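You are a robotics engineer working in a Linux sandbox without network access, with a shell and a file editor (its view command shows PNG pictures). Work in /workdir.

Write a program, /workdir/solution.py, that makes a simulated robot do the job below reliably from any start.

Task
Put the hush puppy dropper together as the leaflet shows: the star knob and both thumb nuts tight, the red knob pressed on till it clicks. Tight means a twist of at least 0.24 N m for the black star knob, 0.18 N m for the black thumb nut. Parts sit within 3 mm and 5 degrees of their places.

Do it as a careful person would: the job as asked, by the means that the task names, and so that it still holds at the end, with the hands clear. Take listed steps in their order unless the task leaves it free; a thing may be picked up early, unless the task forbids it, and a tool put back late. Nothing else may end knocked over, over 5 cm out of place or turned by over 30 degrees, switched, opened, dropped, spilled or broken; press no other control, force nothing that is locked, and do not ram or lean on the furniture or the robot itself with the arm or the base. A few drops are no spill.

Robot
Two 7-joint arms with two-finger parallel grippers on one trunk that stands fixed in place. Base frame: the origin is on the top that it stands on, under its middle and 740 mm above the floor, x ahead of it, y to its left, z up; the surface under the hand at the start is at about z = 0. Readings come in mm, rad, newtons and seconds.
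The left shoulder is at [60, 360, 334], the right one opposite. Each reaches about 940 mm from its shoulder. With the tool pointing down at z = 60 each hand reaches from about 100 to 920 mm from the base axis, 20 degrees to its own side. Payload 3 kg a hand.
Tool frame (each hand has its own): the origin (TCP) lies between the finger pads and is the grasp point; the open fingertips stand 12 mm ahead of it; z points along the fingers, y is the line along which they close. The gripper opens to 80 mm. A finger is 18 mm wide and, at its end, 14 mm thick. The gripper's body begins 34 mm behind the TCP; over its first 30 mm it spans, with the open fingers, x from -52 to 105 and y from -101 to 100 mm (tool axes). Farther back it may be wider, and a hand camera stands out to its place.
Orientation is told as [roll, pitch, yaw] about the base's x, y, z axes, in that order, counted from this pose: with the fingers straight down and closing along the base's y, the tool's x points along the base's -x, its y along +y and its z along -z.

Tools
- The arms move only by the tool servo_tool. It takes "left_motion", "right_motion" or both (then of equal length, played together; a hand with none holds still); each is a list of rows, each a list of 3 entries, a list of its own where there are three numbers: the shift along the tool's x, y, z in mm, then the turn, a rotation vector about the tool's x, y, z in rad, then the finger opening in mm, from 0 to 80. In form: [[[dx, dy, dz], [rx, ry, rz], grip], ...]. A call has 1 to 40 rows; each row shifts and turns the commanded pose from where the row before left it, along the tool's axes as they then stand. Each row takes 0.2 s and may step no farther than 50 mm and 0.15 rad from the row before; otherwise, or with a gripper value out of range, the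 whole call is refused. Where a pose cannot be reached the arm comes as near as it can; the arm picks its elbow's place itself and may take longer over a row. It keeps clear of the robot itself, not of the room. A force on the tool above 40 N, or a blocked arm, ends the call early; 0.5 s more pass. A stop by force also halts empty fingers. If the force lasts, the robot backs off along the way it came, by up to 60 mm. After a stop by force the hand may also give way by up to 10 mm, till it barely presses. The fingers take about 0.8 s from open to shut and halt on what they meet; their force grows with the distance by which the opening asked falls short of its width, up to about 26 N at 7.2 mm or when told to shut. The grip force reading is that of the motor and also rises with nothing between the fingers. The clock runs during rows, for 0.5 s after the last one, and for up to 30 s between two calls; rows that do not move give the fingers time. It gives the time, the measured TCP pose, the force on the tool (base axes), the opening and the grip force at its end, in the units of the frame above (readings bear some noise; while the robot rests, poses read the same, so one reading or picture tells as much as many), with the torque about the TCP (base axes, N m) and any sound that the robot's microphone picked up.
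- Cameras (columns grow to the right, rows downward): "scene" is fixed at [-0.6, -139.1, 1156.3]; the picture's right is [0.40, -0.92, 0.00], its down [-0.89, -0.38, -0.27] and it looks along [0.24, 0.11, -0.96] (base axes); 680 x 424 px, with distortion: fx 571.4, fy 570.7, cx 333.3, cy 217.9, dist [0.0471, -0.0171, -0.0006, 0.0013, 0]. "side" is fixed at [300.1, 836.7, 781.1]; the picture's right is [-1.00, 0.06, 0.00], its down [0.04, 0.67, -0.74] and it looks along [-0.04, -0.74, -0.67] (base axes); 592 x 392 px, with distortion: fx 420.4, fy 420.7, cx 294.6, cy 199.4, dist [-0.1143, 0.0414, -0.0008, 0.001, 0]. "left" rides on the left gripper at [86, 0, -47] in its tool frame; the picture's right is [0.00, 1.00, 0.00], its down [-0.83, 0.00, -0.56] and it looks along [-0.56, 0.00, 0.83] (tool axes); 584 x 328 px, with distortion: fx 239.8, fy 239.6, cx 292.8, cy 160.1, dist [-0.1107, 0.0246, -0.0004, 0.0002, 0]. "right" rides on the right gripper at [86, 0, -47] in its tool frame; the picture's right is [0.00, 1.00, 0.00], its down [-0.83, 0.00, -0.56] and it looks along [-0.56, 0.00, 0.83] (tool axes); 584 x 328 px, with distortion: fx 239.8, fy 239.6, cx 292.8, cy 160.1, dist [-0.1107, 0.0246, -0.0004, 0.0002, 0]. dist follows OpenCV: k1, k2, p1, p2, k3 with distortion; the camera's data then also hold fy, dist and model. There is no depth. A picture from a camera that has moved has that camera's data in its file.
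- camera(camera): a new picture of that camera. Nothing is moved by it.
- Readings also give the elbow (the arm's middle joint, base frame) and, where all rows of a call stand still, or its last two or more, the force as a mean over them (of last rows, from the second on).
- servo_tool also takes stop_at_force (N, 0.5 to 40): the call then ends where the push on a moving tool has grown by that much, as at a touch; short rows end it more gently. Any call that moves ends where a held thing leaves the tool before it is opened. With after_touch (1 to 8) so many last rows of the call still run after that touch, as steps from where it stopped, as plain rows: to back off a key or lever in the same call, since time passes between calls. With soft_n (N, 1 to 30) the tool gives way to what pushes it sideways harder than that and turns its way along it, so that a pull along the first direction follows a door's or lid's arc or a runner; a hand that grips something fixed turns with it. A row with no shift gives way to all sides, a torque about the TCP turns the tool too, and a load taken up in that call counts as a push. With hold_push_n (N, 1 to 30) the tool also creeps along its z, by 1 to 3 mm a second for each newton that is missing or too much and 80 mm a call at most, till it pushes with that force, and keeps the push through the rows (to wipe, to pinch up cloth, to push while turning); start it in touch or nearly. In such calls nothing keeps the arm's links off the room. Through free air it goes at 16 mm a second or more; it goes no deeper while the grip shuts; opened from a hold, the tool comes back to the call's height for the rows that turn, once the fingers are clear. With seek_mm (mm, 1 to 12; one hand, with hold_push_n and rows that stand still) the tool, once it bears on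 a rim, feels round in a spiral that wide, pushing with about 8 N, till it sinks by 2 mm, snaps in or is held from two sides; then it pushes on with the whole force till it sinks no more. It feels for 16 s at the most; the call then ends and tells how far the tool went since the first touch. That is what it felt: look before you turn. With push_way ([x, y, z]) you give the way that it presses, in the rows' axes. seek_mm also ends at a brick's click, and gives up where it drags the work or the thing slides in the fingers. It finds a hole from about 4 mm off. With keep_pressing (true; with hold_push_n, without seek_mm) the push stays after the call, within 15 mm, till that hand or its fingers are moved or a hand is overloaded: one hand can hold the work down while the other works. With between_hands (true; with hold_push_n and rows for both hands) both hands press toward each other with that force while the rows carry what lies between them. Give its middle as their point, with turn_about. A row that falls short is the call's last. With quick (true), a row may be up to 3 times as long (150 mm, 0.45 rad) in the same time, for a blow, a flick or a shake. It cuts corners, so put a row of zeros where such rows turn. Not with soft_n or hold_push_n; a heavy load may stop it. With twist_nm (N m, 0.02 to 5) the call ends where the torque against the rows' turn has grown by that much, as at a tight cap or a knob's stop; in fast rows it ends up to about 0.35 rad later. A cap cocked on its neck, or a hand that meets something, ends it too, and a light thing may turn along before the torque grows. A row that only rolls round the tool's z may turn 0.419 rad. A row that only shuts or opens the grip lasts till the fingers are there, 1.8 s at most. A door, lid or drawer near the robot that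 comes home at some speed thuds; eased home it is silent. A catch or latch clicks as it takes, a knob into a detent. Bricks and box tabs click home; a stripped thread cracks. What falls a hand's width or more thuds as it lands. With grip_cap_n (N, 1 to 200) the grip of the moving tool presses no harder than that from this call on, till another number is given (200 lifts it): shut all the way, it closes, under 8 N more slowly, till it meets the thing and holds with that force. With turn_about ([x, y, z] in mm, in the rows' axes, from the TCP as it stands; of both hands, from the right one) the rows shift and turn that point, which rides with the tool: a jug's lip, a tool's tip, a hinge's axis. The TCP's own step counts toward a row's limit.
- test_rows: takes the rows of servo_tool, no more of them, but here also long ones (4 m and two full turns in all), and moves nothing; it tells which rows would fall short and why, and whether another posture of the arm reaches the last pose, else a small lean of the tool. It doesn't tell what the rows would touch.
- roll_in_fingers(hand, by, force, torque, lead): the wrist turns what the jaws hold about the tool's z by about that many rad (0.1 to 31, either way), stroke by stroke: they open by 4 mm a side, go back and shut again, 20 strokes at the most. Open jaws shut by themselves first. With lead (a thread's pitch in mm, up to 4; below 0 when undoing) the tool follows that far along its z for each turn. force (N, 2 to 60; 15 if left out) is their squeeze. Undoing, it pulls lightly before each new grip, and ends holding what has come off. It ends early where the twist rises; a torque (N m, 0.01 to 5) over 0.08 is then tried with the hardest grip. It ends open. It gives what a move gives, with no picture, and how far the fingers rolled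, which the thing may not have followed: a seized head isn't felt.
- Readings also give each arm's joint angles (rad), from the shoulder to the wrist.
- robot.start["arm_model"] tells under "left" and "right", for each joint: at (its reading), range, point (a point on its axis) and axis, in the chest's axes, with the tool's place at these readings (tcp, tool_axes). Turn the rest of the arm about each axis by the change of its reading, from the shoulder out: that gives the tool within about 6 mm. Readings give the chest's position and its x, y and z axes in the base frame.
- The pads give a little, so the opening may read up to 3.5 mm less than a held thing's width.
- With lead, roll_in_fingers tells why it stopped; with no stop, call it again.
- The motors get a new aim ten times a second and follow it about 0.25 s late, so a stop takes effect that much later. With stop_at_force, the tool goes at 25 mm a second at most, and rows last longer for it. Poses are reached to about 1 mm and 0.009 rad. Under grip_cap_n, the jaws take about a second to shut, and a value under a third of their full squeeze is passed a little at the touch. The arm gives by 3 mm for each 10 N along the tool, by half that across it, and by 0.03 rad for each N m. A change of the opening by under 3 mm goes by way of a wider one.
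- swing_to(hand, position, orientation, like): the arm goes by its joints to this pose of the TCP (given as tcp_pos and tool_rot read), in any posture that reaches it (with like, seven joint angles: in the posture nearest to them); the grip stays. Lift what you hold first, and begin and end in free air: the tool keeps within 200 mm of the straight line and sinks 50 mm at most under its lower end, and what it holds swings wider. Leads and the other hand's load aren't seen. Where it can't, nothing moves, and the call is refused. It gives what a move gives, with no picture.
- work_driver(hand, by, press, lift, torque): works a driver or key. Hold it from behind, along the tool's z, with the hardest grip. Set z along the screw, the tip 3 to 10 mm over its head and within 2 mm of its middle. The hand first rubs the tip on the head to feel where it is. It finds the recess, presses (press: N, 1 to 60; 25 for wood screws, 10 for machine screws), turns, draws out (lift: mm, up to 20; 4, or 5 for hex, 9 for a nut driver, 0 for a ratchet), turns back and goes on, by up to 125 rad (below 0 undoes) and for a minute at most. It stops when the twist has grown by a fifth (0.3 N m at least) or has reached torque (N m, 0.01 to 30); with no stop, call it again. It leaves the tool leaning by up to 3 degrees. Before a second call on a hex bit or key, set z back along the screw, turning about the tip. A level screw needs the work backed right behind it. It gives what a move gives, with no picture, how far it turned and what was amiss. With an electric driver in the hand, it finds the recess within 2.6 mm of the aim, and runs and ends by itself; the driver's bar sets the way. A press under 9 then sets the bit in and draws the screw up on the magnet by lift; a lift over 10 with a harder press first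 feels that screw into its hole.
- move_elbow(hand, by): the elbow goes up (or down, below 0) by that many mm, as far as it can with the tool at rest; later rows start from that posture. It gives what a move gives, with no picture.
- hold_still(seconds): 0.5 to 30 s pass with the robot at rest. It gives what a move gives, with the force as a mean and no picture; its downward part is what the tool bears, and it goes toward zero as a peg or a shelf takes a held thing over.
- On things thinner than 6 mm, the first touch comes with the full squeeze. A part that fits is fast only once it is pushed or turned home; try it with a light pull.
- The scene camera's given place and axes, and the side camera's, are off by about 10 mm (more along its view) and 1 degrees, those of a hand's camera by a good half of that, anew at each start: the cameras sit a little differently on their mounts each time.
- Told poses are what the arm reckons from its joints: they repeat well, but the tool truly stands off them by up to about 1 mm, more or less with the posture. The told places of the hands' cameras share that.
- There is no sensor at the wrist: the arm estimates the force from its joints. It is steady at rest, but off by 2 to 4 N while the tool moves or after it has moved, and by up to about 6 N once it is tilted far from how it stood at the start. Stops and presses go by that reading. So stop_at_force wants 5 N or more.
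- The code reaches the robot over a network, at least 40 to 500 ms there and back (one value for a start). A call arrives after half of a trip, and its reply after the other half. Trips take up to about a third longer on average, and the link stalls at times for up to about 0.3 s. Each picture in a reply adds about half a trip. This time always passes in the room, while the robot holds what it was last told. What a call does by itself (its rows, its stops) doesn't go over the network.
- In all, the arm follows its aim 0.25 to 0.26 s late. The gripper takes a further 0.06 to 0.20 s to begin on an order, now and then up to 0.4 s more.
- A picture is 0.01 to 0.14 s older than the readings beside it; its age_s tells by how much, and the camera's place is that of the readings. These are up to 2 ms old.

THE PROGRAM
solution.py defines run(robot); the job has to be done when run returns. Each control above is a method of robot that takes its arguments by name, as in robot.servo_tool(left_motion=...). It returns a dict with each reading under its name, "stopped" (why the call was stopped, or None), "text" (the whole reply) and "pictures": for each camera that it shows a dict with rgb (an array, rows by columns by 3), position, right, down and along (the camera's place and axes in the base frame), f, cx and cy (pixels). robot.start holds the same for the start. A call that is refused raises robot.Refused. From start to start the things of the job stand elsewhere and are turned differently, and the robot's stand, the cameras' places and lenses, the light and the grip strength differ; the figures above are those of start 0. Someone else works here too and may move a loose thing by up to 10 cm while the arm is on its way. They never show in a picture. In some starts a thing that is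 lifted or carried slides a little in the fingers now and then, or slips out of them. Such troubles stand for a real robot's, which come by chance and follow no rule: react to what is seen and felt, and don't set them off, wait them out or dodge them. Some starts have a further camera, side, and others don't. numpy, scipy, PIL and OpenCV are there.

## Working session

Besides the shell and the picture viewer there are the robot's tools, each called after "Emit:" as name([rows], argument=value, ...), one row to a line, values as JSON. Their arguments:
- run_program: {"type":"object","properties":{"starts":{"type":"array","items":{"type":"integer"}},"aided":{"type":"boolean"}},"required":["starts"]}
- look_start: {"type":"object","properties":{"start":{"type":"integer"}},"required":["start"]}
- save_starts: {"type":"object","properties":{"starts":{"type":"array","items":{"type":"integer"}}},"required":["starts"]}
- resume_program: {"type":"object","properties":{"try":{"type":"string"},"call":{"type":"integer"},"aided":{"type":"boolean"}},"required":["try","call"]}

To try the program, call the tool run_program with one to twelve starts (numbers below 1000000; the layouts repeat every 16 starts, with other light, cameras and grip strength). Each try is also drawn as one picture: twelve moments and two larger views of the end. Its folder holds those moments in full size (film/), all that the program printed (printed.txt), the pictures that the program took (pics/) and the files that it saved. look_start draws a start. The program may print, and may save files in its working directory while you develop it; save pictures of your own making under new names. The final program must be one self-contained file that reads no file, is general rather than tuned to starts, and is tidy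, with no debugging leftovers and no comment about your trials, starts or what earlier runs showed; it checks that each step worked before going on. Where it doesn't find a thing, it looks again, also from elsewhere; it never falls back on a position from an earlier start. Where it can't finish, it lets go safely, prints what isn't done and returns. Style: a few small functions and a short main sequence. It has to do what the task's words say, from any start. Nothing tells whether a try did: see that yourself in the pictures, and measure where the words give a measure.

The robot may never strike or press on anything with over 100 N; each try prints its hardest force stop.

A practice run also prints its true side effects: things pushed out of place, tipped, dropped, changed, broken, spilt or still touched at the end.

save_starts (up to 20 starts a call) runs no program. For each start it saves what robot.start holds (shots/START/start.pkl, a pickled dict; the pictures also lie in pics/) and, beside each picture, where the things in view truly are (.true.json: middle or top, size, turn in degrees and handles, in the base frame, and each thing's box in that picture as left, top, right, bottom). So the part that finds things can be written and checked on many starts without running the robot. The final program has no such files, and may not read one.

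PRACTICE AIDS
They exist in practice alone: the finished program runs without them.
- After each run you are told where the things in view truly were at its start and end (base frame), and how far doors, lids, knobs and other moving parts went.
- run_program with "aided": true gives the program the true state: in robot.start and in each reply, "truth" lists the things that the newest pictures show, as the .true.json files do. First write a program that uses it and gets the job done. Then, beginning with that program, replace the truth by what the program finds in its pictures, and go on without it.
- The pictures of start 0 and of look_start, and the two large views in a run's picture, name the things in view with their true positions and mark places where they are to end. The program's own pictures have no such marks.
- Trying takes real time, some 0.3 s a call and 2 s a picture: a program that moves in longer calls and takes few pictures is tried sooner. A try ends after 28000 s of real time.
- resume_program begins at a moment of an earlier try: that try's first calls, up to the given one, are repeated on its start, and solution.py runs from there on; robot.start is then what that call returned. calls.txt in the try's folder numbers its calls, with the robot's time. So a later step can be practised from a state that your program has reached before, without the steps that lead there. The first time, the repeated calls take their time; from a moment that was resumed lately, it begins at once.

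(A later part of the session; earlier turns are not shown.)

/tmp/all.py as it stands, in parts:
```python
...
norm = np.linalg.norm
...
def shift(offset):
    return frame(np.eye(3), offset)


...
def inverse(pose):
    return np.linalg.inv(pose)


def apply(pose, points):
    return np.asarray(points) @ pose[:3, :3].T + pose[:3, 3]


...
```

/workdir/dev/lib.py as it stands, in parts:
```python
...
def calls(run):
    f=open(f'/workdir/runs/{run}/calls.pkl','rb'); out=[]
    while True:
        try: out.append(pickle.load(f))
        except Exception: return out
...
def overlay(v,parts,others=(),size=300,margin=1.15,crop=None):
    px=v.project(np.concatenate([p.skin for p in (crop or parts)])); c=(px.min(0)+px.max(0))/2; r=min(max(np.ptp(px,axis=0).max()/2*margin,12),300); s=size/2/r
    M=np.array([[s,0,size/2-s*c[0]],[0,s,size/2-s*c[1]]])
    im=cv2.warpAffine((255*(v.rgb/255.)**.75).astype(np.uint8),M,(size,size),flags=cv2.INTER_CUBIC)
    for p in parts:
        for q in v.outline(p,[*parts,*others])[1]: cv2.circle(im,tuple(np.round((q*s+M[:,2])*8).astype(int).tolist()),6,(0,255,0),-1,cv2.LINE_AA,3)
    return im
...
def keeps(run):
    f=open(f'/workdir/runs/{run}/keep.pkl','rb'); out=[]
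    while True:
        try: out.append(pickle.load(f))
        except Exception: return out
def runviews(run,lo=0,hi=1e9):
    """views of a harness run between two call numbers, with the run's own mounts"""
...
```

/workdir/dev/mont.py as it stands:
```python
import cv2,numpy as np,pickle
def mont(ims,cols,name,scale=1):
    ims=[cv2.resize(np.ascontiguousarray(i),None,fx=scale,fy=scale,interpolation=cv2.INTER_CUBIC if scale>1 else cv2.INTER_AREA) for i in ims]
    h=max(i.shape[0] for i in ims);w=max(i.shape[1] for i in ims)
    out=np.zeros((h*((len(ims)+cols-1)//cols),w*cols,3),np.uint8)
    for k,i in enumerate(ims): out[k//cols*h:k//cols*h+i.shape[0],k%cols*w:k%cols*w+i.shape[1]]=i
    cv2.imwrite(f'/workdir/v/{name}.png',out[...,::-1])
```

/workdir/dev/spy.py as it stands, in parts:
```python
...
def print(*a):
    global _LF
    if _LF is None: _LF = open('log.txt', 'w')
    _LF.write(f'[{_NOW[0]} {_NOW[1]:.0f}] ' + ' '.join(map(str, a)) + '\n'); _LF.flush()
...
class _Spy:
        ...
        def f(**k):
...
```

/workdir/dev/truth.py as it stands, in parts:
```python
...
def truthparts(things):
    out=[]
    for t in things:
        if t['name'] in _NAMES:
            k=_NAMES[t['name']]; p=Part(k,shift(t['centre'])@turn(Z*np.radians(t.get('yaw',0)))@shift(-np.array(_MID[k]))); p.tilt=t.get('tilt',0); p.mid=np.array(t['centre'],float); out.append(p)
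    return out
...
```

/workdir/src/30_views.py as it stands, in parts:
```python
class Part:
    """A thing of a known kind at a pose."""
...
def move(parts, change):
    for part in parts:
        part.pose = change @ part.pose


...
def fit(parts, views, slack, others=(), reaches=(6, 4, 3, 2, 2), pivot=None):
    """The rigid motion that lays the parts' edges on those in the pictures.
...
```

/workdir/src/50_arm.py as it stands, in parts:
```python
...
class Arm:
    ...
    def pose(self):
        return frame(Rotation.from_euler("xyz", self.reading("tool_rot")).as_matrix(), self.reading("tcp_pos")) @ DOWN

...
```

```bash
cd /workdir && for r in runs/02[13]_start*; do r=${r#runs/}; if grep -q "===== 11" runs/$r/log.txt && [ $r != 023_start34 ]; then echo "## $r"; dev/L $r 11 | grep -e choose -e "adjust plunger" -e felt -e "load" | awk 'NR!=2' | head -5 | uniq | cut -c1-130; fi; done | head -90; dev/L 023_start34 11 | tail -32 | grep -v -e "adjust stand" -e cruise
```

```text
## 021_start16
[1058 1629] choose red knob left total 2.9 direct fitter right 0.1 tilt 15 world 15 [0. 0. 22.]
[1104 1698] load loose [0.01 -0.07 0.36] [-0.01 4.56 0.01] 0.35 -> 0.52 at [268.1 36.7 272.2] lean 4.7 | err [0.7 -0.6 -0.3] tilt 
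[1104 1698] adjust plunger 1 [-0.33 -0.34 0.01] 0.62 at [267.3 36. 103.9] lean 0.1 | err [0.2 -0. -0.1] tilt 0
[1107 1704] felt [1.39 -0.19 0.27] [-0.3 0.3 2.1]
## 021_start17
[1171 2019] choose red knob left total 1.0 direct fitter right 0.1 tilt 0 world 0 [0. 0. 22.]
[1217 2098] load loose [0.17 -0.06 -0.64] [0. 2.51 -0.] 0.56 -> 0.62 at [344.8 208.7 272.8] lean 3.1 | err [-1.2 -0.1 0.3] tilt 4
[1217 2098] adjust plunger 1 [0.45 0.07 0.01] 0.54 at [345.7 209.8 103.8] lean 0.4 | err [-0.5 0.5 -0.2] tilt 0
[1220 2106] felt [1.62 -0.3 0.11] [1.9 0.6 0.7]
## 021_start23
[1198 1886] choose red knob left total 1.6 direct fitter right 0.0 tilt 15 world 15 [0. 0. 22.]
[1244 1956] load loose [3.06 -0.03 -2.41] [0.01 2.23 -0.] 0.36 -> 0.62 at [348.6 188. 273.7] lean 2.3 | err [4.9 0.2 2.3] tilt 1
[1244 1956] adjust plunger 1 [1.15 -0.01 -0.07] 0.55 at [346.5 189.2 105.1] lean 0.2 | err [0.7 0.1 1.1] tilt 0
[1247 1961] felt [0.39 -0.1 13.03] [-2. 0.1 -0.3]
[1248 1978] felt [3.29 0.7 12.63] [-2.1 1.6 7.7]
## 021_start28
[1009 1590] choose red knob right total 2.6 direct fitter left 0.2 tilt 38 world 38 [0. 0. 22.]
[1148 1824] choose red knob right total 4.7 direct fitter left 0.2 tilt 75 world 4 [0. -4. 23.]
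[1173 1873] load loose [2.48 0.05 -1.94] [0. -0.35 0.] 0.39 -> 0.88 at [416.9 -235.1 70.3] lean 78.6 | err [-1.7 -1.9 1.] tilt 75
[1189 1893] load loose [0.78 -0.09 0.33] [0. 0.61 0.] 0.34 -> 0.85 at [213.7 0.4 273.6] lean 0.3 | err [0.8 -0.7 3.2] tilt 3
[1189 1893] adjust plunger 1 [0.49 0.15 0.] 0.55 at [217.3 0.7 104.3] lean 0.1 | err [1.2 -0.2 0.3] tilt 0
## 021_start30
[1200 1990] choose red knob left total 1.3 direct fitter right 0.1 tilt 15 world 15 [0. 0. 22.]
[1246 2067] load loose [1.07 0.03 -0.9] [-0.01 2.19 0.] 0.54 -> 0.52 at [343. 212.3 274.3] lean 2.2 | err [0.3 -0.6 -0.1] tilt 6
[1246 2067] adjust plunger 1 [0.48 -0.68 -0.08] 0.60 at [342.3 211.1 105.3] lean 0.1 | err [0.3 -0.1 1.3] tilt 0
[1249 2074] felt [0.58 -0.22 -0.88] [-1.4 -0.8 2.]
## 023_start35
[1214 1660] choose red knob right total 1.1 direct fitter right 0.1 tilt 0 world 0 [0. 0. 22.]
[1259 1713] load [0.01 -0.02 0.] [0. 0.01 -0.] 0.65 -> 0.64 at [344.6 203.7 272.1] lean 0.5 | err [-0.6 0.6 0.7] tilt 12
[1259 1713] adjust plunger 1 [0.7 -0.55 -0.02] 0.59 at [346. 203.7 104.3] lean 0.2 | err [0.7 0.6 0.3] tilt 0
[1262 1718] felt [0.15 0.58 13.07] [0.7 0. -0.1]
[1263 1722] felt [1.65 -1.32 0.97] [-0.1 0. -0.5]
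## 023_start37
[1076 1544] choose red knob left total 0.7 direct fitter right 0.0 tilt 0 world 0 [0. 0. 22.]
[1121 1603] load [0.04 0.01 2.2] [0. 4.25 0.] 0.23 -> 0.45 at [359.9 77.2 269.7] lean 4.5 | err [-1.5 0.6 -0.7] tilt 10
[1121 1603] adjust plunger 1 [-1. -0.15 -0.01] 0.55 at [356.6 77.7 104.3] lean 0.3 | err [0.3 0.5 0.3] tilt 0
[1124 1608] felt [-0.01 0.1 12.03] [-0.8 0.8 2.6]
[1125 1626] felt [2.89 -1.3 0.23] [-2.8 2.7 8.4]
## 023_start38
[1073 1587] choose red knob left total 1.2 direct fitter right 0.1 tilt 15 world 15 [0. 0. 22.]
[1123 1662] load [-0.04 -0.07 -0.08] [0.02 0.02 -0.01] 0.59 -> 0.60 at [351.7 205.4 271.6] lean 0.3 | err [0.8 0.4 -0.8] tilt 6
[1123 1662] adjust plunger 1 [-0.72 0.04 -0.04] 0.64 at [349.9 206.4 103.9] lean 0.4 | err [-1. 0.9 -0.1] tilt 0
[1126 1668] felt [-0.28 0.22 0.76] [3.2 0.6 0.2]
## 023_start41
[1112 1563] choose red knob left total 1.3 direct fitter right 0.1 tilt 15 world 15 [0. 0. 22.]
[1162 1634] load [0.03 -0.01 0.04] [0. -0.01 -0.] 0.54 -> 0.54 at [351.8 212. 273.1] lean 0.1 | err [-0.2 -0.1 -0.3] tilt 0
[1162 1634] adjust plunger 1 [0.7 -0.14 -0.04] 0.63 at [351.3 211. 104.7] lean 0.0 | err [0.4 0. 0.7] tilt 0
[1165 1640] felt [0.59 0.77 -0.73] [0.6 -2.3 0.1]
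## 023_start42
[1181 1842] choose red knob right total 1.3 direct fitter right 0.1 tilt 0 world 0 [0. 0. 22.]
[1226 1911] load [0.01 0.07 0.02] [-0.01 0. 0.] 0.57 -> 0.58 at [320.1 210.8 272.6] lean 0.1 | err [-0.9 -0.3 0.2] tilt 10
[1226 1911] adjust plunger 1 [-0.7 0.36 0.02] 0.66 at [320.5 211.2 104.1] lean 0.3 | err [0.2 0.2 0.1] tilt 0
[1229 1917] felt [-0.03 0.59 13.02] [-1.5 1.6 0.]
[1230 1921] felt [1.07 0.69 1.72] [-1. -0.1 2.6]
## 023_start43
[1043 1501] choose red knob left total 1.1 direct fitter right 0.0 tilt 0 world 0 [0. 0. 22.]
[1088 1560] load [-0.03 -0.02 -0.13] [-0. 0.02 0.] 0.60 -> 0.64 at [338.3 147.2 272.3] lean 0.4 | err [-0.6 0.2 -0.1] tilt 3
[1088 1560] adjust plunger 1 [0.95 -0.01 -0.] 0.59 at [339.9 146.9 104.2] lean 0.1 | err [-0.2 0.1 0.2] tilt 0
[1091 1567] felt [-0. -0.2 -0.42] [0.5 1.4 4.5]
## 023_start45
[1105 1544] choose red knob right total 0.6 direct fitter right 0.0 tilt 0 world 0 [0. 0. 22.]
[1150 1596] load [-0. -0.03 -0.01] [0.01 0.02 -0.] 0.55 -> 0.56 at [333.5 168.6 271.3] lean 0.5 | err [-0.4 -0.3 -1.1] tilt 3
[1150 1596] adjust plunger 1 [-0.04 -0.27 0.] 0.63 at [333.4 169.3 102.8] lean 0.2 | err [-0.4 0.2 -1.2] tilt 0
[1153 1602] felt [1.08 -0.23 0.45] [0.3 -0.3 2.7]
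[1795 2667] seen red knob 0.65 [-0.53 -0.41 -0.07] at [413.5 -9.3 18.5] lean 74.7 | err [-0.1 0.3 0.4] tilt 75
[1800 2674] gripped 31.0 21.4 [-1. 0.1 -1.8]
[1803 2677] load [-0.1 -0.05 -0.35] [0.04 4.19 -0.06] 0.38 -> 0.64 at [413.4 -9.5 70.4] lean 78.9 | err [-0.3 0.7 0.9] tilt 75
[1819 2696] load [0.04 0.01 0.04] [-0. -0.03 0.] 0.47 -> 0.52 at [309.6 202.9 272.5] lean 3.5 | err [0.4 -0.3 0.1] tilt 1
[1819 2696] adjust plunger 1 [-0.09 -0.01 0.02] 0.17 at [320.2 203.7 105.] lean 3.8 | err [-2. 0.3 0.9] tilt 0
[1822 2702] felt [-0.77 -0.14 10.78] [1.9 0.4 1.8]
[1823 2719] felt [-1.57 1.36 9.58] [1.1 -0.4 7.7]
[1835 2728] load [-0.41 -0.11 -0.48] [0.01 0.56 -0.03] 0.41 -> 0.62 at [310.7 205.6 272.1] lean 4.3 | err [0.3 0.5 0.6] tilt 5
[1835 2728] adjust plunger 1 [-0.03 -0.22 0.] 0.19 at [320.7 203. 105.1] lean 3.7 | err [-2.4 0.6 1.] tilt 0
[1838 2733] felt [-0.2 0.35 10.62] [1.2 0.7 1.4]
[1839 2750] felt [2. 0.75 10.02] [-0.2 0. 7.]
[1851 2759] load [0.07 0. 0.07] [-0. -0.06 0.] 0.48 -> 0.52 at [315.1 203.3 271.3] lean 3.7 | err [-0.1 0.2 -0.2] tilt 7
[1851 2759] adjust plunger 1 [0.75 0.2 0.02] 0.35 at [319.6 203. 105.] lean 1.4 | err [-1. 0.6 0.9] tilt 0
[1854 2765] NOTE heard snap
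[1854 2765] felt [0.09 -0.37 -1.] [0.6 1.1 0.4]
[1854 2765] felt [0.09 -0.37 -1.] [0.6 1.1 0.4]
[1867 2775] adjust plunger 1 [0.53 0.2 -0.02] 0.38 at [319.7 203.4 105.] lean 1.3 | err [-0.4 0.5 1.] tilt 0
[1867 2775] seated red knob [0.7 0.9 -0.88] 0.63 at [318.4 202.7 220.1] lean 0.0 | err [-0.6 0.7 -0.3] tilt 0
[1875 2794] P touch snap [319.3 201.2 269.6] q7 -0.78 yaw -75 w 0.0 [0.6 0.6 0.2] 0.03 | [319.0, 202.0, 239.0] 155.0 0 (-95.0, 0)
[1884 2800] Traceback (most recent call last):
[1884 2800] END wall 4058 cpu 264 MB 308
```

```bash
cd /workdir && export OMP_NUM_THREADS=1 OPENBLAS_NUM_THREADS=1; cat > dev/t61.py <<'E'
exec(open('/workdir/dev/lib.py').read())
run='023_start34'
K=keeps(run); ims=[]
for lo,hi in((1432,1444),(1610,1624)):
    V=runviews(run,lo,hi)
    A=[k for k in K if k[1]=='assembly' and k[0]<=hi][-1][2]; L=[k for k in K if k[1]=='load' and k[0]<=hi][-1]
    P=[Part(*p) for p in A]; pl=[p for p in P if p.kind in('plunger','bridge')]
    for v in V[-3:]:
        ims.append(overlay(v,pl,P,size=380,crop=[Part('red knob',pl[0].pose@shift(105*Z))],margin=2.6))
mont(ims,3,'a')
E
python3 dev/t61.py
```

```text
(no output)
```

View /workdir/v/a.png

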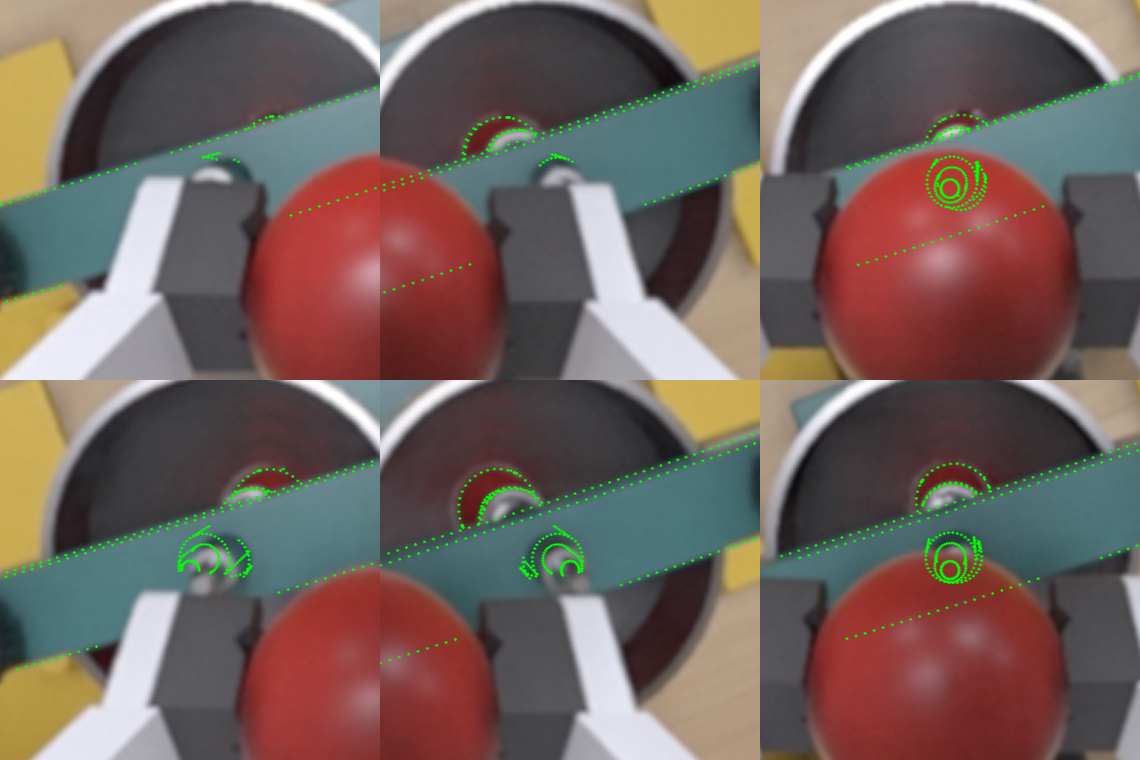

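```bash
cd /workdir && export OMP_NUM_THREADS=1 OPENBLAS_NUM_THREADS=1; cat > dev/t62.py <<'E'
exec(open('/workdir/dev/lib.py').read())
import re
for run in sys.argv[1:]:
    C=calls(run); marks=[int(m) for m in re.findall(r'\[(\d+) \d+\] ===== ',open(f'/workdir/runs/{run}/log.txt').read())]+[len(C)-1]
    last={}; out=[]
    for i,(n,k,r) in enumerate(C):
        for t in r.get('truth',[]) or []:
            if 'centre' in t: last[t['name']]=t
        if i in marks[2:]:
            s,a=last['dropper stand'],last['hopper arm']; S=truthparts([s])[0].pose
            m=apply(inverse(S),a['centre']); nz=apply(inverse(S),last['white nozzle']['centre'])
            out.append('%+.0f/%+.1f%s'%((a['yaw']-s['yaw']+180)%360-180,m[0],'/%+.1f'%nz[0] if norm(nz[:2])<15 else ''))
    print(run,*out)
E
python3 dev/t62.py $(cd runs; ls -d 023_start* 021_start*); python3 - <<'E'
exec(open('/workdir/dev/lib.py').read())
C=calls('023_start34')
for n,k,r in C[::-1]:
    if n=='camera':
        for t in r['truth']: print(t)
        break
E
```

```text
021_start16 +0/-0.1 +0/-0.0 +0/-0.0/-0.5 +0/-0.0/-0.5 +0/-0.0/-0.5 +0/-0.0/-0.5 +0/-0.0/-0.5 +0/+1.0/+0.5 -1/-1.0/-2.4 -1/-1.0/-2.4 +3/+3.0/+6.7
021_start17 +0/+0.0 +3/+3.0 +3/+4.0/+6.0 +3/+4.0/+7.0 +3/+4.0/+7.0 +3/+4.0/+7.0 +3/+4.0/+7.0 +3/+4.0/+7.0 +3/+4.0/+6.0 +3/+3.0/+6.0 +3/+4.0/+7.0
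021_start19 +0/+0.0 -1/-1.0
021_start20 +0/+1.0 +1/+1.0 +1/+1.0/+2.0 +1/+1.0/+2.0 +1/+1.0/+2.0 +1/+1.0/+2.0 +1/+1.0/+2.0
021_start22 +0/-1.0 +0/-1.0 +0/-1.0/-1.1 +0/-1.0/-1.2 +0/-1.0/-1.2 +0/-1.0/-1.2 +0/-1.0/-1.2 +0/-1.0/-1.2 -1/+0.3/-0.9
021_start23 +0/+0.7 +0/+0.7 +0/+0.7/+1.8 +0/+0.7/+1.8 +0/+0.7/+0.9 +0/+0.7/+0.9 +0/+0.7/+0.9 +0/+0.7/+0.9 +0/+0.7/-0.1 +0/+0.7/+0.9 +0/+0.7/+1.8
021_start25 +0/-0.2 +0/-0.2 +0/-0.2/-0.4 +0/-0.2/-0.4 +0/-0.2/-0.4 +0/-0.2/-0.4 +0/-0.2/-0.4 +0/-0.2/-0.4 -1/-1.2/-3.4
021_start27 +0/-0.2 +0/-0.2 +0/-0.2/-0.4 +0/-0.2/-0.4 +0/-0.2/-0.4 +0/-0.2/-0.4 +0/-0.2/-0.4 +0/-0.2/-0.4 +0/-0.2/-0.4
021_start28 +0/+1.0 +0/-0.2 +0/-0.2/+1.1 +0/-0.2/+1.1 +0/-0.2/-0.1 +0/-0.2/-0.1 +0/-0.2/-0.1 +0/-0.2/-0.1 +0/-0.2/+0.1 +0/-0.0/+0.8 -3/-4.3/-7.4
021_start30 +0/-0.7 +0/-0.9 +0/-0.9/-1.4 +0/-0.9/-0.4 +0/-0.9/-1.4 +0/-0.9/-0.4 -1/-1.9/-1.6 -1/-1.9/-1.6 -1/-1.9/-2.3 -1/-1.7/-1.4 +1/+0.3/+2.6
023_start34 +0/-0.5 -1/-0.2 -1/-0.2/-1.4 -1/-0.2/-0.4 -1/-0.2/-1.4 -1/-0.2/-1.4 -1/-0.2/-1.4 -1/-0.2/-1.4 -2/-1.2/-3.4 -2/-1.2/-3.4 -3/-2.2/-4.4
023_start35 -1/-1.0 -1/-0.8 -1/-0.8/-2.6 -1/-0.8/-2.6 -1/-0.8/-2.6 -1/-0.8/-2.6 -1/-0.8/-2.6 -1/-0.8/-2.6 -1/-0.8/-2.6 -1/-0.8/-2.6 -1/-0.8/-2.6
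023_start36 +0/+0.0 +0/+0.0 +0/+0.0/+0.0 +0/+0.0/+1.0 +0/+0.0/+1.0 +0/+0.0/+1.0 +0/+0.0/+1.0
023_start37 +1/-0.5 -1/-1.3 -1/-1.3/-1.4 -1/-1.3/-1.4 -1/-1.3/-1.4 -1/-1.3/-1.4 -1/-1.3/-1.4 -1/-1.3/-1.4 +0/-0.3/-0.4 +0/-0.3/-0.4 +0/-0.3/-0.4
023_start38 +1/-1.0 +0/-0.1 +0/-0.1/+0.8 +0/-0.1/+0.8 +0/-0.1/+0.8 +0/-0.1/+0.6 +0/-0.1/+0.6 +0/-0.1/+0.6 +0/-0.1/-0.2 +0/+0.0/-0.2 +0/+0.0/-0.2
023_start40 +1/+0.2 +1/+0.2 +1/+0.2/+1.4 +1/+0.2/+1.4 +1/+1.2/+2.4 +1/+1.2/+2.4 +1/+1.2/+2.4 +1/+1.2/+2.4 +1/+0.2/+1.4
023_start41 +0/+0.8 +0/+0.8 +0/+0.8/+0.6 +0/+0.8/+0.6 +0/+0.8/+0.6 +0/+0.8/+0.6 +0/+0.8/+0.6 +0/+0.8/+0.6 -1/-0.2/-1.4 -1/-0.2/-0.4 -1/-0.2/-0.4
023_start42 +0/-1.2 +0/-0.5 +0/-0.5/+0.2 +0/-0.5/+0.2 +0/-0.5/+0.2 +0/-0.5/+0.2 +0/-0.5/+0.2 +0/-0.5/+0.2 +0/-0.5/-0.8 +0/-0.5/-0.8 +0/-0.5/-0.8
023_start43 +0/-0.3 +0/-1.2 +0/-1.2/-1.4 +0/-1.2/-1.4 +0/-1.2/-1.4 +0/-1.2/-1.4 +0/-1.2/-1.4 +0/-1.2/-1.4 +0/-0.2/-1.4 +0/-1.2/-1.4 +0/-1.2/-1.4
023_start45 +1/+1.3 +1/+0.5 +1/+0.5/+1.3 +1/+0.5/+1.2 +1/+0.5/+1.2 +1/+0.5/+1.2 +1/+0.5/+1.2 +1/+0.5/+1.2 +1/+0.5/+1.2 +1/+0.5/+2.2 +1/+0.5/+2.2
{'name': 'dropper stand', 'centre': [354.0, 197.0, 59.0], 'size': [130.0, 190.0, 117.0], 'yaw': -91.0, 'tilt': 0, 'foot_top_z': [0.0, 117.0]}
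{'name': 'white drip cup', 'centre': [319.0, 198.0, 29.0], 'size': [57.0, 57.0, 26.0], 'yaw': -150.0, 'tilt': 0, 'foot_top_z': [16.0, 42.0]}
{'name': 'hopper arm', 'centre': [368.0, 199.0, 110.0], 'size': [100.0, 150.0, 44.0], 'yaw': -94.0, 'tilt': 0, 'foot_top_z': [88.0, 132.0]}
{'name': 'white nozzle', 'centre': [318.0, 202.0, 98.0], 'size': [46.0, 46.0, 56.0], 'yaw': 108.0, 'tilt': 0, 'foot_top_z': [70.0, 126.0]}
{'name': 'red sealing ring', 'centre': [318.0, 201.0, 114.0], 'size': [47.0, 47.0, 5.0], 'yaw': -113.0, 'tilt': 0, 'foot_top_z': [112.0, 117.0]}
{'name': 'batter hopper', 'centre': [319.0, 202.0, 168.0], 'size': [164.0, 104.0, 103.0], 'yaw': -95.0, 'tilt': 0, 'foot_top_z': [117.0, 220.0]}
{'name': 'valve plunger', 'centre': [319.0, 202.0, 168.0], 'size': [28.0, 28.0, 128.0], 'yaw': 54.0, 'tilt': 0, 'foot_top_z': [104.0, 232.0]}
{'name': 'valve spring', 'centre': [318.0, 201.0, 180.0], 'size': [20.0, 20.0, 32.0], 'yaw': -18.0, 'tilt': 0, 'foot_top_z': [164.0, 197.0]}
{'name': 'teal bridge', 'centre': [319.0, 202.0, 202.0], 'size': [164.0, 24.0, 10.0], 'yaw': -95.0, 'tilt': 0, 'foot_top_z': [197.0, 207.0]}
{'name': 'black star knob', 'centre': [424.0, 195.0, 118.0], 'size': [36.0, 36.0, 28.0], 'yaw': -75.0, 'tilt': 0, 'foot_top_z': [104.0, 132.0]}
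{'name': 'black thumb nut', 'centre': [314.0, 133.0, 214.0], 'size': [28.0, 28.0, 14.0], 'yaw': 166.0, 'tilt': 0, 'foot_top_z': [207.0, 221.0]}
{'name': 'black thumb nut', 'centre': [325.0, 270.0, 214.0], 'size': [28.0, 28.0, 14.0], 'yaw': 155.0, 'tilt': 0, 'foot_top_z': [207.0, 221.0]}
{'name': 'red lift knob', 'centre': [319.0, 202.0, 239.0], 'size': [33.0, 33.0, 37.0], 'yaw': 155.0, 'tilt': 0, 'foot_top_z': [220.0, 257.0]}
{'name': 'red napkin', 'centre': [296.0, -390.0, 26.0], 'corners': [[189.0, -328.0, 1.0], [279.0, -470.0, 7.0], [381.0, -411.0, 29.0], [323.0, -300.0, 22.0]], 'top_z': 65.0, 'own_corners': [[309.0, -397.0, 14.0], [371.0, -443.0, 14.0], [275.0, -378.0, 43.0], [189.0, -328.0, 1.0]], 'lies_open': 0.3}
{'name': 'white linen tray', 'centre': [400.0, -412.0, 13.0], 'size': [390.0, 235.0, 25.0], 'yaw': 0.0, 'tilt': 0, 'foot_top_z': [0.0, 25.0]}
{'name': 'blue napkin', 'centre': [480.0, -393.0, 25.0], 'corners': [[393.0, -359.0, 7.0], [492.0, -460.0, 32.0], [569.0, -418.0, 11.0], [451.0, -309.0, 28.0]], 'top_z': 64.0, 'own_corners': [[474.0, -431.0, 5.0], [546.0, -448.0, 11.0], [532.0, -432.0, 34.0], [450.0, -332.0, 5.0]], 'lies_open': 0.23}
```

```bash
cd /workdir && export OMP_NUM_THREADS=1 OPENBLAS_NUM_THREADS=1; cat > dev/t63.py <<'E'
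exec(open('/workdir/dev/lib.py').read())
for run in sys.argv[1:]:
    K=keeps(run); out=[]
    for k in K:
        if k[1]=='seated' and k[2] in('star knob','bridge','thumb nut','red knob'):
            V=runviews(run,k[0]-12,k[0])[-3:]
            A=[Part(*p) for p in [a for a in K if a[1]=='assembly' and a[0]<=k[0]][-1][2]]
            low=[p for p in A if p.kind in('stand',)]; up=[p for p in A if p.kind not in('stand','cup','star knob')]
            for G in(low,up): move(G,fit(G,V,(4,4,1e-3,1e-4,1e-4,0.04),[p for p in A if p not in G],(6,4,3,2)))
            top=next((p for p in up if p.kind=='hopper'),up[0]); rel=inverse(low[0].pose)@top.pose
            T={p.kind:p for p in V[-1].truth}; kinds=[p.kind for p in up if p.kind in('nozzle','ring','hopper','plunger','bridge') and p.kind in T]
            tx=np.mean([apply(inverse(T['stand'].pose),T[n].mid)[0] for n in kinds]) if kinds else (inverse(T['stand'].pose)@T['arm'].pose)[0,3]
            out.append('%+.1f %+.1f y%+.1f (%+.1f)'%(rel[0,3],105*np.arctan(rel[1,0]/rel[0,0]),rel[1,3],tx))
    print(run[2:],*out[1::1],sep='|')
E
time python3 dev/t63.py $(cd runs; ls -d 023_start* 021_start{16,17,28,30})
```

```text
1_start16|+0.1 -0.2 y-1.4 (-0.0)|+0.4 +1.8 y-0.5 (+0.2)|+1.5 +2.8 y-0.1 (+0.5)|-1.8 -2.2 y-0.9 (-2.5)|-2.0 -0.7 y-0.0 (-2.5)|-2.1 -2.3 y-0.1 (-2.7)|-0.0 -0.2 y-0.1 (-2.7)|-0.8 -0.7 y+0.1 (-1.5)|+0.4 +0.3 y+0.6 (+0.0)|+1.1 +1.4 y+0.5 (+1.2)|+1.9 +2.2 y+0.7 (+2.2)|+2.1 +2.1 y+0.5 (+3.2)|+2.5 +2.4 y+0.1 (+4.2)|+3.8 +3.8 y+0.4 (+5.2)|+4.7 +4.4 y+0.2 (+6.5)
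1_start17|+5.6 +5.7 y+1.2 (+5.6)|+5.7 +5.8 y+1.6 (+6.8)|+5.3 +3.5 y-0.6 (+7.0)|+6.0 +4.8 y-0.2 (+6.2)|+2.5 +2.0 y-0.7 (+6.0)|+5.1 +6.1 y-0.7 (+5.4)|+4.9 +5.3 y-0.6 (+5.4)|+5.8 +6.9 y-0.4 (+5.8)|+6.0 +6.6 y+0.2 (+6.2)|+6.1 +6.3 y+0.8 (+6.2)|+6.3 +6.3 y+0.9 (+6.4)|+6.3 +6.2 y+1.0 (+6.4)|+6.2 +6.4 y+1.0 (+6.4)|+6.2 +6.2 y+1.0 (+6.4)|+6.4 +6.4 y+1.2 (+6.4)
1_start28|+0.0 -0.5 y-0.4 (-0.2)|-1.0 -0.7 y+0.6 (-0.1)|+0.6 -0.7 y+0.4 (+0.0)|+0.8 +0.3 y-1.2 (-0.2)|+0.1 +0.2 y-1.0 (-0.7)|-1.2 +1.1 y+0.7 (-0.2)|-0.2 +0.5 y+0.8 (-0.5)|+0.1 +0.3 y+0.2 (-2.2)|-0.7 -0.6 y+0.2 (-3.3)|-2.1 -1.8 y+0.2 (-4.3)|-2.8 -2.3 y+0.6 (-5.3)|-3.9 -3.3 y+1.0 (-6.7)|-5.0 -4.3 y+0.8 (-7.7)|-5.2 -4.4 y+0.7 (-8.0)|-5.2 -4.4 y+0.8 (-8.0)
1_start30|-1.1 -0.4 y+1.4 (-0.9)|-1.0 -1.1 y+1.6 (-1.3)|-0.6 -0.7 y+1.4 (-1.1)|-1.3 -3.7 y+1.3 (-1.8)|-1.2 -1.3 y+1.5 (-2.1)|-2.3 -2.7 y+0.7 (-1.8)|-2.4 -1.9 y+0.8 (-1.8)|-1.4 -1.0 y+1.0 (-1.2)|-0.6 -0.1 y+0.9 (-0.1)|-0.3 +0.4 y+1.0 (+0.1)|+0.1 +0.7 y+0.8 (+0.4)|+0.3 +0.7 y+1.0 (+0.8)|+0.8 +1.2 y+1.0 (+1.0)|+1.2 +1.6 y+0.9 (+1.5)|+1.5 +2.0 y+0.9 (+2.1)
3_start34|-0.7 -1.2 y+1.0 (-1.1)|-1.2 -3.6 y+0.6 (-1.4)|-0.5 -2.9 y-0.0 (-1.2)|-0.9 -2.6 y-0.4 (-2.8)|-2.5 -2.9 y-0.2 (-3.2)|-3.2 -4.2 y+0.3 (-3.6)|-0.4 -2.6 y+0.3 (-4.2)
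3_start35|-2.3 -1.5 y+0.1 (-1.6)|-2.0 +0.5 y+0.3 (-2.1)|-1.3 +0.2 y-0.2 (-2.0)|-1.9 -0.8 y+0.8 (-2.4)|-1.6 +0.2 y-0.1 (-2.8)|-1.9 +0.0 y+0.2 (-3.0)|-0.7 +2.1 y+1.0 (-3.0)|-2.1 +0.4 y+0.0 (-3.0)
3_start36|-0.5 -0.8 y+0.9 (+0.0)
3_start37|-0.8 -0.5 y+0.2 (-2.1)|+0.5 -1.9 y-0.1 (-1.1)|+0.1 -0.4 y+0.1 (-1.2)|+0.7 -0.1 y+1.0 (-0.2)|+0.3 -0.0 y+0.6 (+0.6)|+0.8 +0.2 y+0.8 (+0.2)|+1.2 -1.0 y-3.4 (+0.2)|+0.9 -1.1 y+0.5 (+0.2)
3_start38|-0.3 +0.1 y+0.7 (-0.1)|-0.2 +1.0 y+1.2 (+0.4)|+0.4 +0.1 y+0.7 (+0.7)|+0.4 +0.2 y+0.8 (+0.1)|+0.3 +1.4 y-0.1 (-0.2)|-0.7 -0.3 y+0.6 (-0.5)|+0.3 +0.3 y-0.1 (-0.4)|-0.5 -0.7 y+1.3 (-0.4)
3_start40|+1.4 +1.2 y+0.4 (+1.1)|+1.1 +2.1 y+0.7 (+2.4)|+2.4 +1.7 y+0.6 (+2.6)
3_start41|-0.1 -0.4 y+0.3 (+0.8)|-0.1 -3.0 y+0.1 (+0.6)|+0.4 -3.5 y-0.1 (+0.6)|-1.0 -2.8 y-0.1 (-0.8)|-0.4 -1.0 y-0.4 (-1.0)|-1.8 -2.4 y+0.0 (-1.4)|-2.0 -2.4 y-0.6 (-1.4)|-2.0 -2.8 y+0.4 (-1.4)
3_start42|-0.4 +0.3 y+1.2 (-0.5)|-0.4 -1.4 y+1.0 (+0.2)|-0.1 -2.2 y+0.8 (-0.0)|-0.7 -0.2 y-0.0 (-1.0)|-1.1 -0.8 y-0.0 (-1.0)|-1.1 -1.3 y+0.6 (-1.2)|-1.2 -1.1 y+3.2 (-1.2)|-1.2 -1.2 y+0.5 (-1.2)
3_start43|-1.0 -0.4 y+1.3 (-1.2)|-0.4 +0.3 y+1.6 (-1.1)|-0.4 +0.4 y+0.6 (-1.0)|-0.6 -0.6 y-0.3 (-1.2)|-0.4 +0.1 y+0.1 (-1.6)|-1.5 -0.0 y-0.1 (-1.4)|-1.2 +0.1 y+1.3 (-1.4)|-1.4 +0.1 y+0.7 (-1.4)
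3_start45|+1.3 +1.6 y+0.1 (+1.4)|+2.4 +2.6 y+1.0 (+1.7)|+2.0 +2.0 y+0.7 (+2.2)|+1.3 +1.4 y-0.5 (+1.6)|+0.9 +1.7 y-0.0 (+1.4)|+0.4 +0.4 y+0.5 (+1.8)|+1.2 +1.0 y+2.0 (+1.6)|+1.3 +1.2 y+0.4 (+1.6)
real	1m36.716s
user	1m35.075s
sys	0m0.554s
```

```bash
cd /workdir && for r in 021_start16 023_start34; do dev/L $r 9 10 | grep -e " P " -e seated | grep -v shut | cut -c1-135; done; grep -h "found stand" runs/021_start16/log.txt | cut -c1-100
```

```text
[849 1290] seated thumb nut [0.01 0.5 6.58] 0.78 at [273.4 -36.2 212.6] lean 0.0 | err [-0.6 -0.2 -0.4] tilt 0
[858 1314] P turn False [272.9 -37.2 223.3] q7 -2.94 yaw 128 w 26.9 [-0.6 1.6 -0.1] -0.13 | [273.0, -37.0, 219.0] 27.0 0 (94.0, 0)
[863 1323] P turn False [273.3 -36.7 223.8] q7 -2.96 yaw 127 w 25.5 [-0.3 -0.1 3.2] -0.05 | [274.0, -37.0, 218.0] 149.0 0 (95.0, 0)
[868 1332] P turn False [273. -36.7 223.2] q7 -2.96 yaw 127 w 27.2 [-1. -0.4 -0.9] 0.03 | [273.0, -37.0, 218.0] -91.0 0 (94.0, 0)
[873 1341] P turn False [272.9 -37. 223.9] q7 -2.97 yaw 126 w 27.0 [-0.7 1.1 2.1] -0.05 | [273.0, -37.0, 217.0] 28.0 0 (94.0, 0)
[878 1350] P turn False [273.9 -35.7 223.3] q7 -2.98 yaw 126 w 25.5 [-3.1 -1.3 0.9] -0.01 | [274.0, -37.0, 216.0] 148.0 0 (95.0, 0)
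[883 1360] P turn False [273.3 -36.9 223.8] q7 -2.99 yaw 125 w 27.0 [-0.9 -1.9 1.7] -0.06 | [273.0, -37.0, 216.0] -92.0 0 (94.0, 0)
[888 1369] P turn False [272.8 -36.6 223.3] q7 -2.99 yaw 125 w 27.2 [-1. -0.1 0.3] 0.05 | [273.0, -37.0, 215.0] 28.0 0 (94.0, 0)
[893 1378] P turn False [272.7 -36.5 223.3] q7 -3.00 yaw 124 w 25.5 [-0.9 1.3 0.4] -0.15 | [273.0, -37.0, 214.0] 148.0 0 (94.0, 0)
[898 1387] P turn False [273.1 -36.6 223.4] q7 -3.02 yaw 124 w 26.7 [-1.1 0.1 2.2] -0.05 | [274.0, -38.0, 214.0] -91.0 0 (94.0, 0)
[903 1395] P turn True [273.5 -37.3 224.4] q7 0.07 yaw -57 w 25.6 [0.6 0. 0.2] -0.11 | [271.0, -34.0, 214.0] -126.0 1 (94.0, 1)
[908 1406] P turn False [273.5 -36.7 224.8] q7 0.10 yaw -55 w 26.0 [-0.6 -2.4 2.1] 0.01 | [270.0, -33.0, 214.0] -129.0 0 (92.0, 0)
[913 1412] P turn True [273.5 -37.1 225.] q7 0.55 yaw -29 w 26.7 [0.3 0.7 1.7] -0.17 | [269.0, -35.0, 213.0] -128.0 1 (93.0, 1)
[918 1419] P tight [273.8 -36. 224.1] q7 0.70 yaw -20 w 25.5 [-0.9 1.7 -1.3] 0.02 | [269.0, -35.0, 213.0] -130.0 1 (91.0, 1)
[931 1430] seated thumb nut [-0.2 0.75 -0.52] 0.71 at [269.5 -33.6 205.8] lean 0.0 | err [0.5 0.4 -1.2] tilt 0
[1173 1645] seated thumb nut [0.83 0.48 5.94] 0.77 at [314.6 130.2 212.7] lean 0.0 | err [-0.4 0.2 -0.3] tilt 0
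[1182 1666] P turn False [314. 129.6 223.5] q7 1.41 yaw -20 w 25.5 [0.9 0.9 1.3] 0.2 | [314.0, 129.0, 219.0] -44.0 0 (-94.0, 1)
[1187 1674] P turn False [313.6 130. 224.6] q7 1.42 yaw -20 w 27.3 [1.8 1.4 1.2] 0.22 | [314.0, 130.0, 219.0] 78.0 1 (-94.0, 1)
[1192 1683] P turn False [313.3 130.2 223.8] q7 1.43 yaw -21 w 27.3 [1.8 -1.9 1.9] 0.2 | [313.0, 130.0, 218.0] -163.0 1 (-94.0, 1)
[1197 1692] P turn False [314.1 130. 224.7] q7 1.43 yaw -21 w 25.5 [2.2 -0.6 2.4] 0.13 | [313.0, 130.0, 218.0] -44.0 1 (-94.0, 1)
[1202 1701] P turn False [314. 129.5 223.5] q7 1.44 yaw -22 w 27.1 [2.4 0.3 0.7] 0.15 | [314.0, 129.0, 216.0] 76.0 0 (-94.0, 0)
[1207 1710] P turn False [314. 129.7 224.] q7 1.45 yaw -23 w 27.1 [1.4 0.8 -2.1] 0.24 | [314.0, 129.0, 216.0] -164.0 0 (-94.0, 0)
[1212 1719] P turn False [314. 129.7 224.] q7 1.46 yaw -23 w 25.5 [4. 2.4 -2.1] 0.27 | [314.0, 130.0, 215.0] -44.0 0 (-94.0, 0)
[1217 1726] P turn True [313.9 129.2 225.2] q7 -1.97 yaw 175 w 26.8 [-0.3 0.5 -1.1] 0.28 | [315.0, 129.0, 215.0] -85.0 0 (-93.0, 0)
[1222 1736] P turn False [313.6 130.1 224.8] q7 -1.73 yaw 162 w 26.8 [0.4 2. 0.2] 0.2 | [315.0, 130.0, 215.0] -142.0 0 (-94.0, 0)
[1227 1745] P turn False [313.9 130. 224.7] q7 1.37 yaw -18 w 27.3 [3.9 -0.4 1.9] 0.4 | [314.0, 130.0, 214.0] -22.0 1 (-94.0, 1)
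[1232 1753] P turn True [313.6 130.3 224.3] q7 0.11 yaw 56 w 25.5 [1.9 -0.1 -1.7] 0.2 | [315.0, 131.0, 214.0] 168.0 0 (-92.0, 0)
[1237 1760] P tight [314.5 129.9 225.1] q7 -2.68 yaw -144 w 27.3 [0.5 -1.2 2.6] 0.32 | [316.0, 131.0, 214.0] 167.0 1 (-93.0, 1)
[1250 1770] seated thumb nut [0.93 0.7 -0.44] 0.66 at [314. 131.3 206.5] lean 0.0 | err [-1. 0.3 -0.5] tilt 0
[107 162] found stand 0.68 at [267.6  33.7  -0.6] lean 0.0 | err [-0.5  0.1 -1.1] tilt 0
```

```bash
cd /workdir && cat dev/spy.py build.sh; grep -h gripped runs/0[12]*/log.txt | awk '$4>15 {print int($5)}' | sort -n | uniq -c | tr '\n' ' '; sed -n '1040,1046p' runs/023_start43/calls.txt | cut -c1-150; grep "===== 11" runs/023_start43/log.txt
```

```text
# ---- dev harness
import pickle as _pk, time as _tm, traceback as _tb, builtins as _bi
np.set_printoptions(precision=2, suppress=True, linewidth=220)
_LF = None
_NOW = [0, 0.0]
def print(*a):
    global _LF
    if _LF is None: _LF = open('log.txt', 'w')
    _LF.write(f'[{_NOW[0]} {_NOW[1]:.0f}] ' + ' '.join(map(str, a)) + '\n'); _LF.flush()
import os as _os
_START = int(_os.getcwd().split('start')[-1].split('_')[0]) if 'start' in _os.getcwd() else 0
FACTOR = (1.6, 2.2)[_START % 2]
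_CK = _pk.load(open(RESUME, 'rb')) if 'RESUME' in globals() else None
_LAST = {}
def _watch(r):
    for t in r['truth']:
        if 'centre' not in t or 'left_tcp_pos' not in r: continue
        c = np.array(t['centre'], float); n = t['name']; near = min(norm(c - r[h + '_tcp_pos']) for h in ('left', 'right'))
        old = _LAST.setdefault(n, [])
        if 'nut' in n: continue
        if not old: old.append(c)
        i = int(np.argmin([norm(c - o) for o in old]))
        if norm(c - old[i]) > 5 and near > 75: print('MOVED', n, old[i], '->', c, 'tilt', t.get('tilt'), 'hand', round(near))
        if norm(c - old[i]) > 5: old[i] = c
_STEP = [0]
def _assemble(self, step, _f=Workshop.assemble):
    i = _STEP[0]; _STEP[0] += 1
    if _CK and i == 0:
        for arm, m in zip(self.arms, _CK['mounts']): arm.mount = m
        for k, v in _CK['room'].items(): setattr(self.room, k, [Part(*p) for p in v] if isinstance(v, list) else v)
    elif i == 0: self.survey()
    if _CK and i < _CK['step'] or i in globals().get('SKIP', ()): return
    _pk.dump(dict(step=i, call=_NOW[0], mounts=[a.mount for a in self.arms], readings={k: v for k, v in self.arms[0].readings.items() if k != 'pictures'},
                  room={k: [(p.kind, p.pose) for p in v] if isinstance(v, list) else v for k, v in vars(self.room).items()}), open(f'ck{i}.pkl', 'wb'))
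    print('=====', i, step.kind); _f(self, step)
Workshop.assemble = _assemble
class _Spy:
    def __init__(s, robot):
        s._r = robot; s.start = {**(_CK['readings'] if _CK else {}), **robot.start}; s.Refused = robot.Refused; s._f = open('calls.pkl', 'wb'); s.truth = robot.start.get('truth')
        s._put('start', {}, robot.start)
    def _put(s, name, k, r):
        if isinstance(r, dict):
            if r.get('truth'):
                _watch(r); s.truth = r['truth']; names = {t['name'] for t in s.truth}; _TRUTH[0] = [t for t in (_TRUTH[0] or []) if t['name'] not in names] + s.truth
            r = dict(r); r['pictures'] = {c: {a: b for a, b in p.items() if a != 'rgb'} for c, p in r.get('pictures', {}).items()}
        _pk.dump((name, k, r), s._f); s._f.flush()
    def __getattr__(s, name):
        def f(**k):
            _NOW[0] += 1
            if _NOW[1] > globals().get('LIMIT', 2600): raise RuntimeError('dev time limit')
            try: r = getattr(s._r, name)(**k)
            except s.Refused as e:
                _NOW[0] -= 1; print('REFUSED', name, str(e)[:90], np.round(k.get('position', 0))); raise
            _NOW[1] = r.get('time_s', _NOW[1])
            if r.get('stopped'): print('STOP', name, r['stopped'][:150])
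            for key in r:
                if key == 'heard' or 'leant' in key: print('NOTE', key, r[key])
            s._put(name, k, r); return r
        return f
def run(robot, _run=run):
    t, c = _tm.time(), _tm.process_time()
    try: _run(_Spy(robot))
    except Exception: print(_tb.format_exc()); _bi.print(_tb.format_exc()[-100:])
    import resource
    print('END wall', round(_tm.time() - t), 'cpu', round(_tm.process_time() - c), 'MB', resource.getrusage(0).ru_maxrss // 1024)
#!/bin/bash
# ./build.sh -> final (dev lines stripped); ./build.sh dev [extra files] -> with harness
cd /workdir
if [ "$1" = dev ]; then shift; cat src/*.py "$@" dev/truth.py dev/spy.py > solution.py; else cat src/*.py | grep -v '# dev$' > solution.py; fi
python3 -c "import ast;ast.parse(open('solution.py').read())"; wc -l solution.py
      1 4       1 5       1 7       8 8       1 9       5 19      19 20      33 21      18 22      15 23       5 24       7 25       6 26      16 27      13 28      14 29      22 30      26 31      10 32       6 33       4 34       5 35       5 36       5 37       4 38      11 39       2 40      19 41      12 42       6 43      14 44      26 45      15 46 1040 1498.9 s camera
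1041 1500.2 s servo_tool
1042 1501.4 s hold_still
1043 1501.5 s camera
1044 1507.4 s servo_tool
1045 1507.9 s test_rows
1046 1511.0 s servo_tool
[1043 1501] ===== 11 red knob
```

```bash
cd /workdir && export OMP_NUM_THREADS=1 OPENBLAS_NUM_THREADS=1; cat > dev/t64.py <<'E'
exec(open('/workdir/dev/lib.py').read())
rows=[]
for run in sys.argv[1:]:
    K=keeps(run); n=0
    for k in K:
        if k[1]=='seated' and k[2] in('spring','bridge','thumb nut','red knob'):
            n+=k[2]=='red knob'
            if n>2: continue
            V=runviews(run,k[0]-12,k[0])[-3:]
            A=[Part(*p) for p in [a for a in K if a[1]=='assembly' and a[0]<=k[0]][-1][2]]
            low=[p for p in A if p.kind in('stand',)]; up=[p for p in A if p.kind not in('stand','cup','star knob')]
            for G in(low,up): move(G,fit(G,V,(4,4,1e-3,1e-4,1e-4,0.04),[p for p in A if p not in G],(6,4,3,2)))
            top=next((p for p in up if p.kind=='hopper'),up[0]); rel=inverse(low[0].pose)@top.pose
            move([top],fit([top],V,(2,2,1e-3,1e-4,1e-4,0.02),[p for p in A if p is not top],(3,2))); rel2=inverse(low[0].pose)@top.pose
            T={p.kind:p for p in V[-1].truth}; kinds=[p.kind for p in up if p.kind in('hopper','plunger','bridge') and p.kind in T]
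            tx=np.mean([apply(inverse(T['stand'].pose),T[n].mid)[0] for n in kinds])
            e=apply(inverse(low[0].pose),V[-1].eye); d=(inverse(low[0].pose)@V[-1].pose)[:3,2]
            rows.append((np.degrees(np.arctan2(d[1],d[0])),np.degrees(np.arccos(-d[2])),rel[0,3]-tx,rel2[0,3]-tx))
R=np.array(rows)
for a in(0,45,90,135,180,-135,-90,-45):
    s=abs((R[:,0]-a+180)%360-180)<22.5
    if s.any(): print(a,s.sum(),'group mean %.2f rms %.2f max %.1f | hopper mean %.2f rms %.2f max %.1f'%tuple(f(R[s,c]) for c in(2,3) for f in(np.mean,lambda x:np.sqrt((x**2).mean()),lambda x:abs(x).max())))
E
time python3 dev/t64.py $(cd runs; ls -d 023_start* 021_start*)
```

```text
0 8 group mean -0.30 rms 0.64 max 1.3 | hopper mean -0.26 rms 0.63 max 1.2
45 4 group mean -0.11 rms 0.30 max 0.6 | hopper mean -0.05 rms 0.27 max 0.5
90 11 group mean 0.30 rms 0.71 max 1.2 | hopper mean 0.32 rms 0.74 max 1.3
135 5 group mean 0.30 rms 0.37 max 0.5 | hopper mean 0.39 rms 0.48 max 0.7
180 19 group mean 0.14 rms 0.57 max 1.4 | hopper mean 0.09 rms 0.55 max 1.3
-135 21 group mean -0.09 rms 2.29 max 7.5 | hopper mean -0.13 rms 2.19 max 7.0
-90 32 group mean 0.07 rms 1.16 max 4.0 | hopper mean 0.09 rms 1.15 max 3.8
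-45 14 group mean 0.16 rms 0.74 max 1.5 | hopper mean 0.28 rms 0.80 max 1.8
real	1m22.505s
user	1m21.693s
sys	0m0.366s
```

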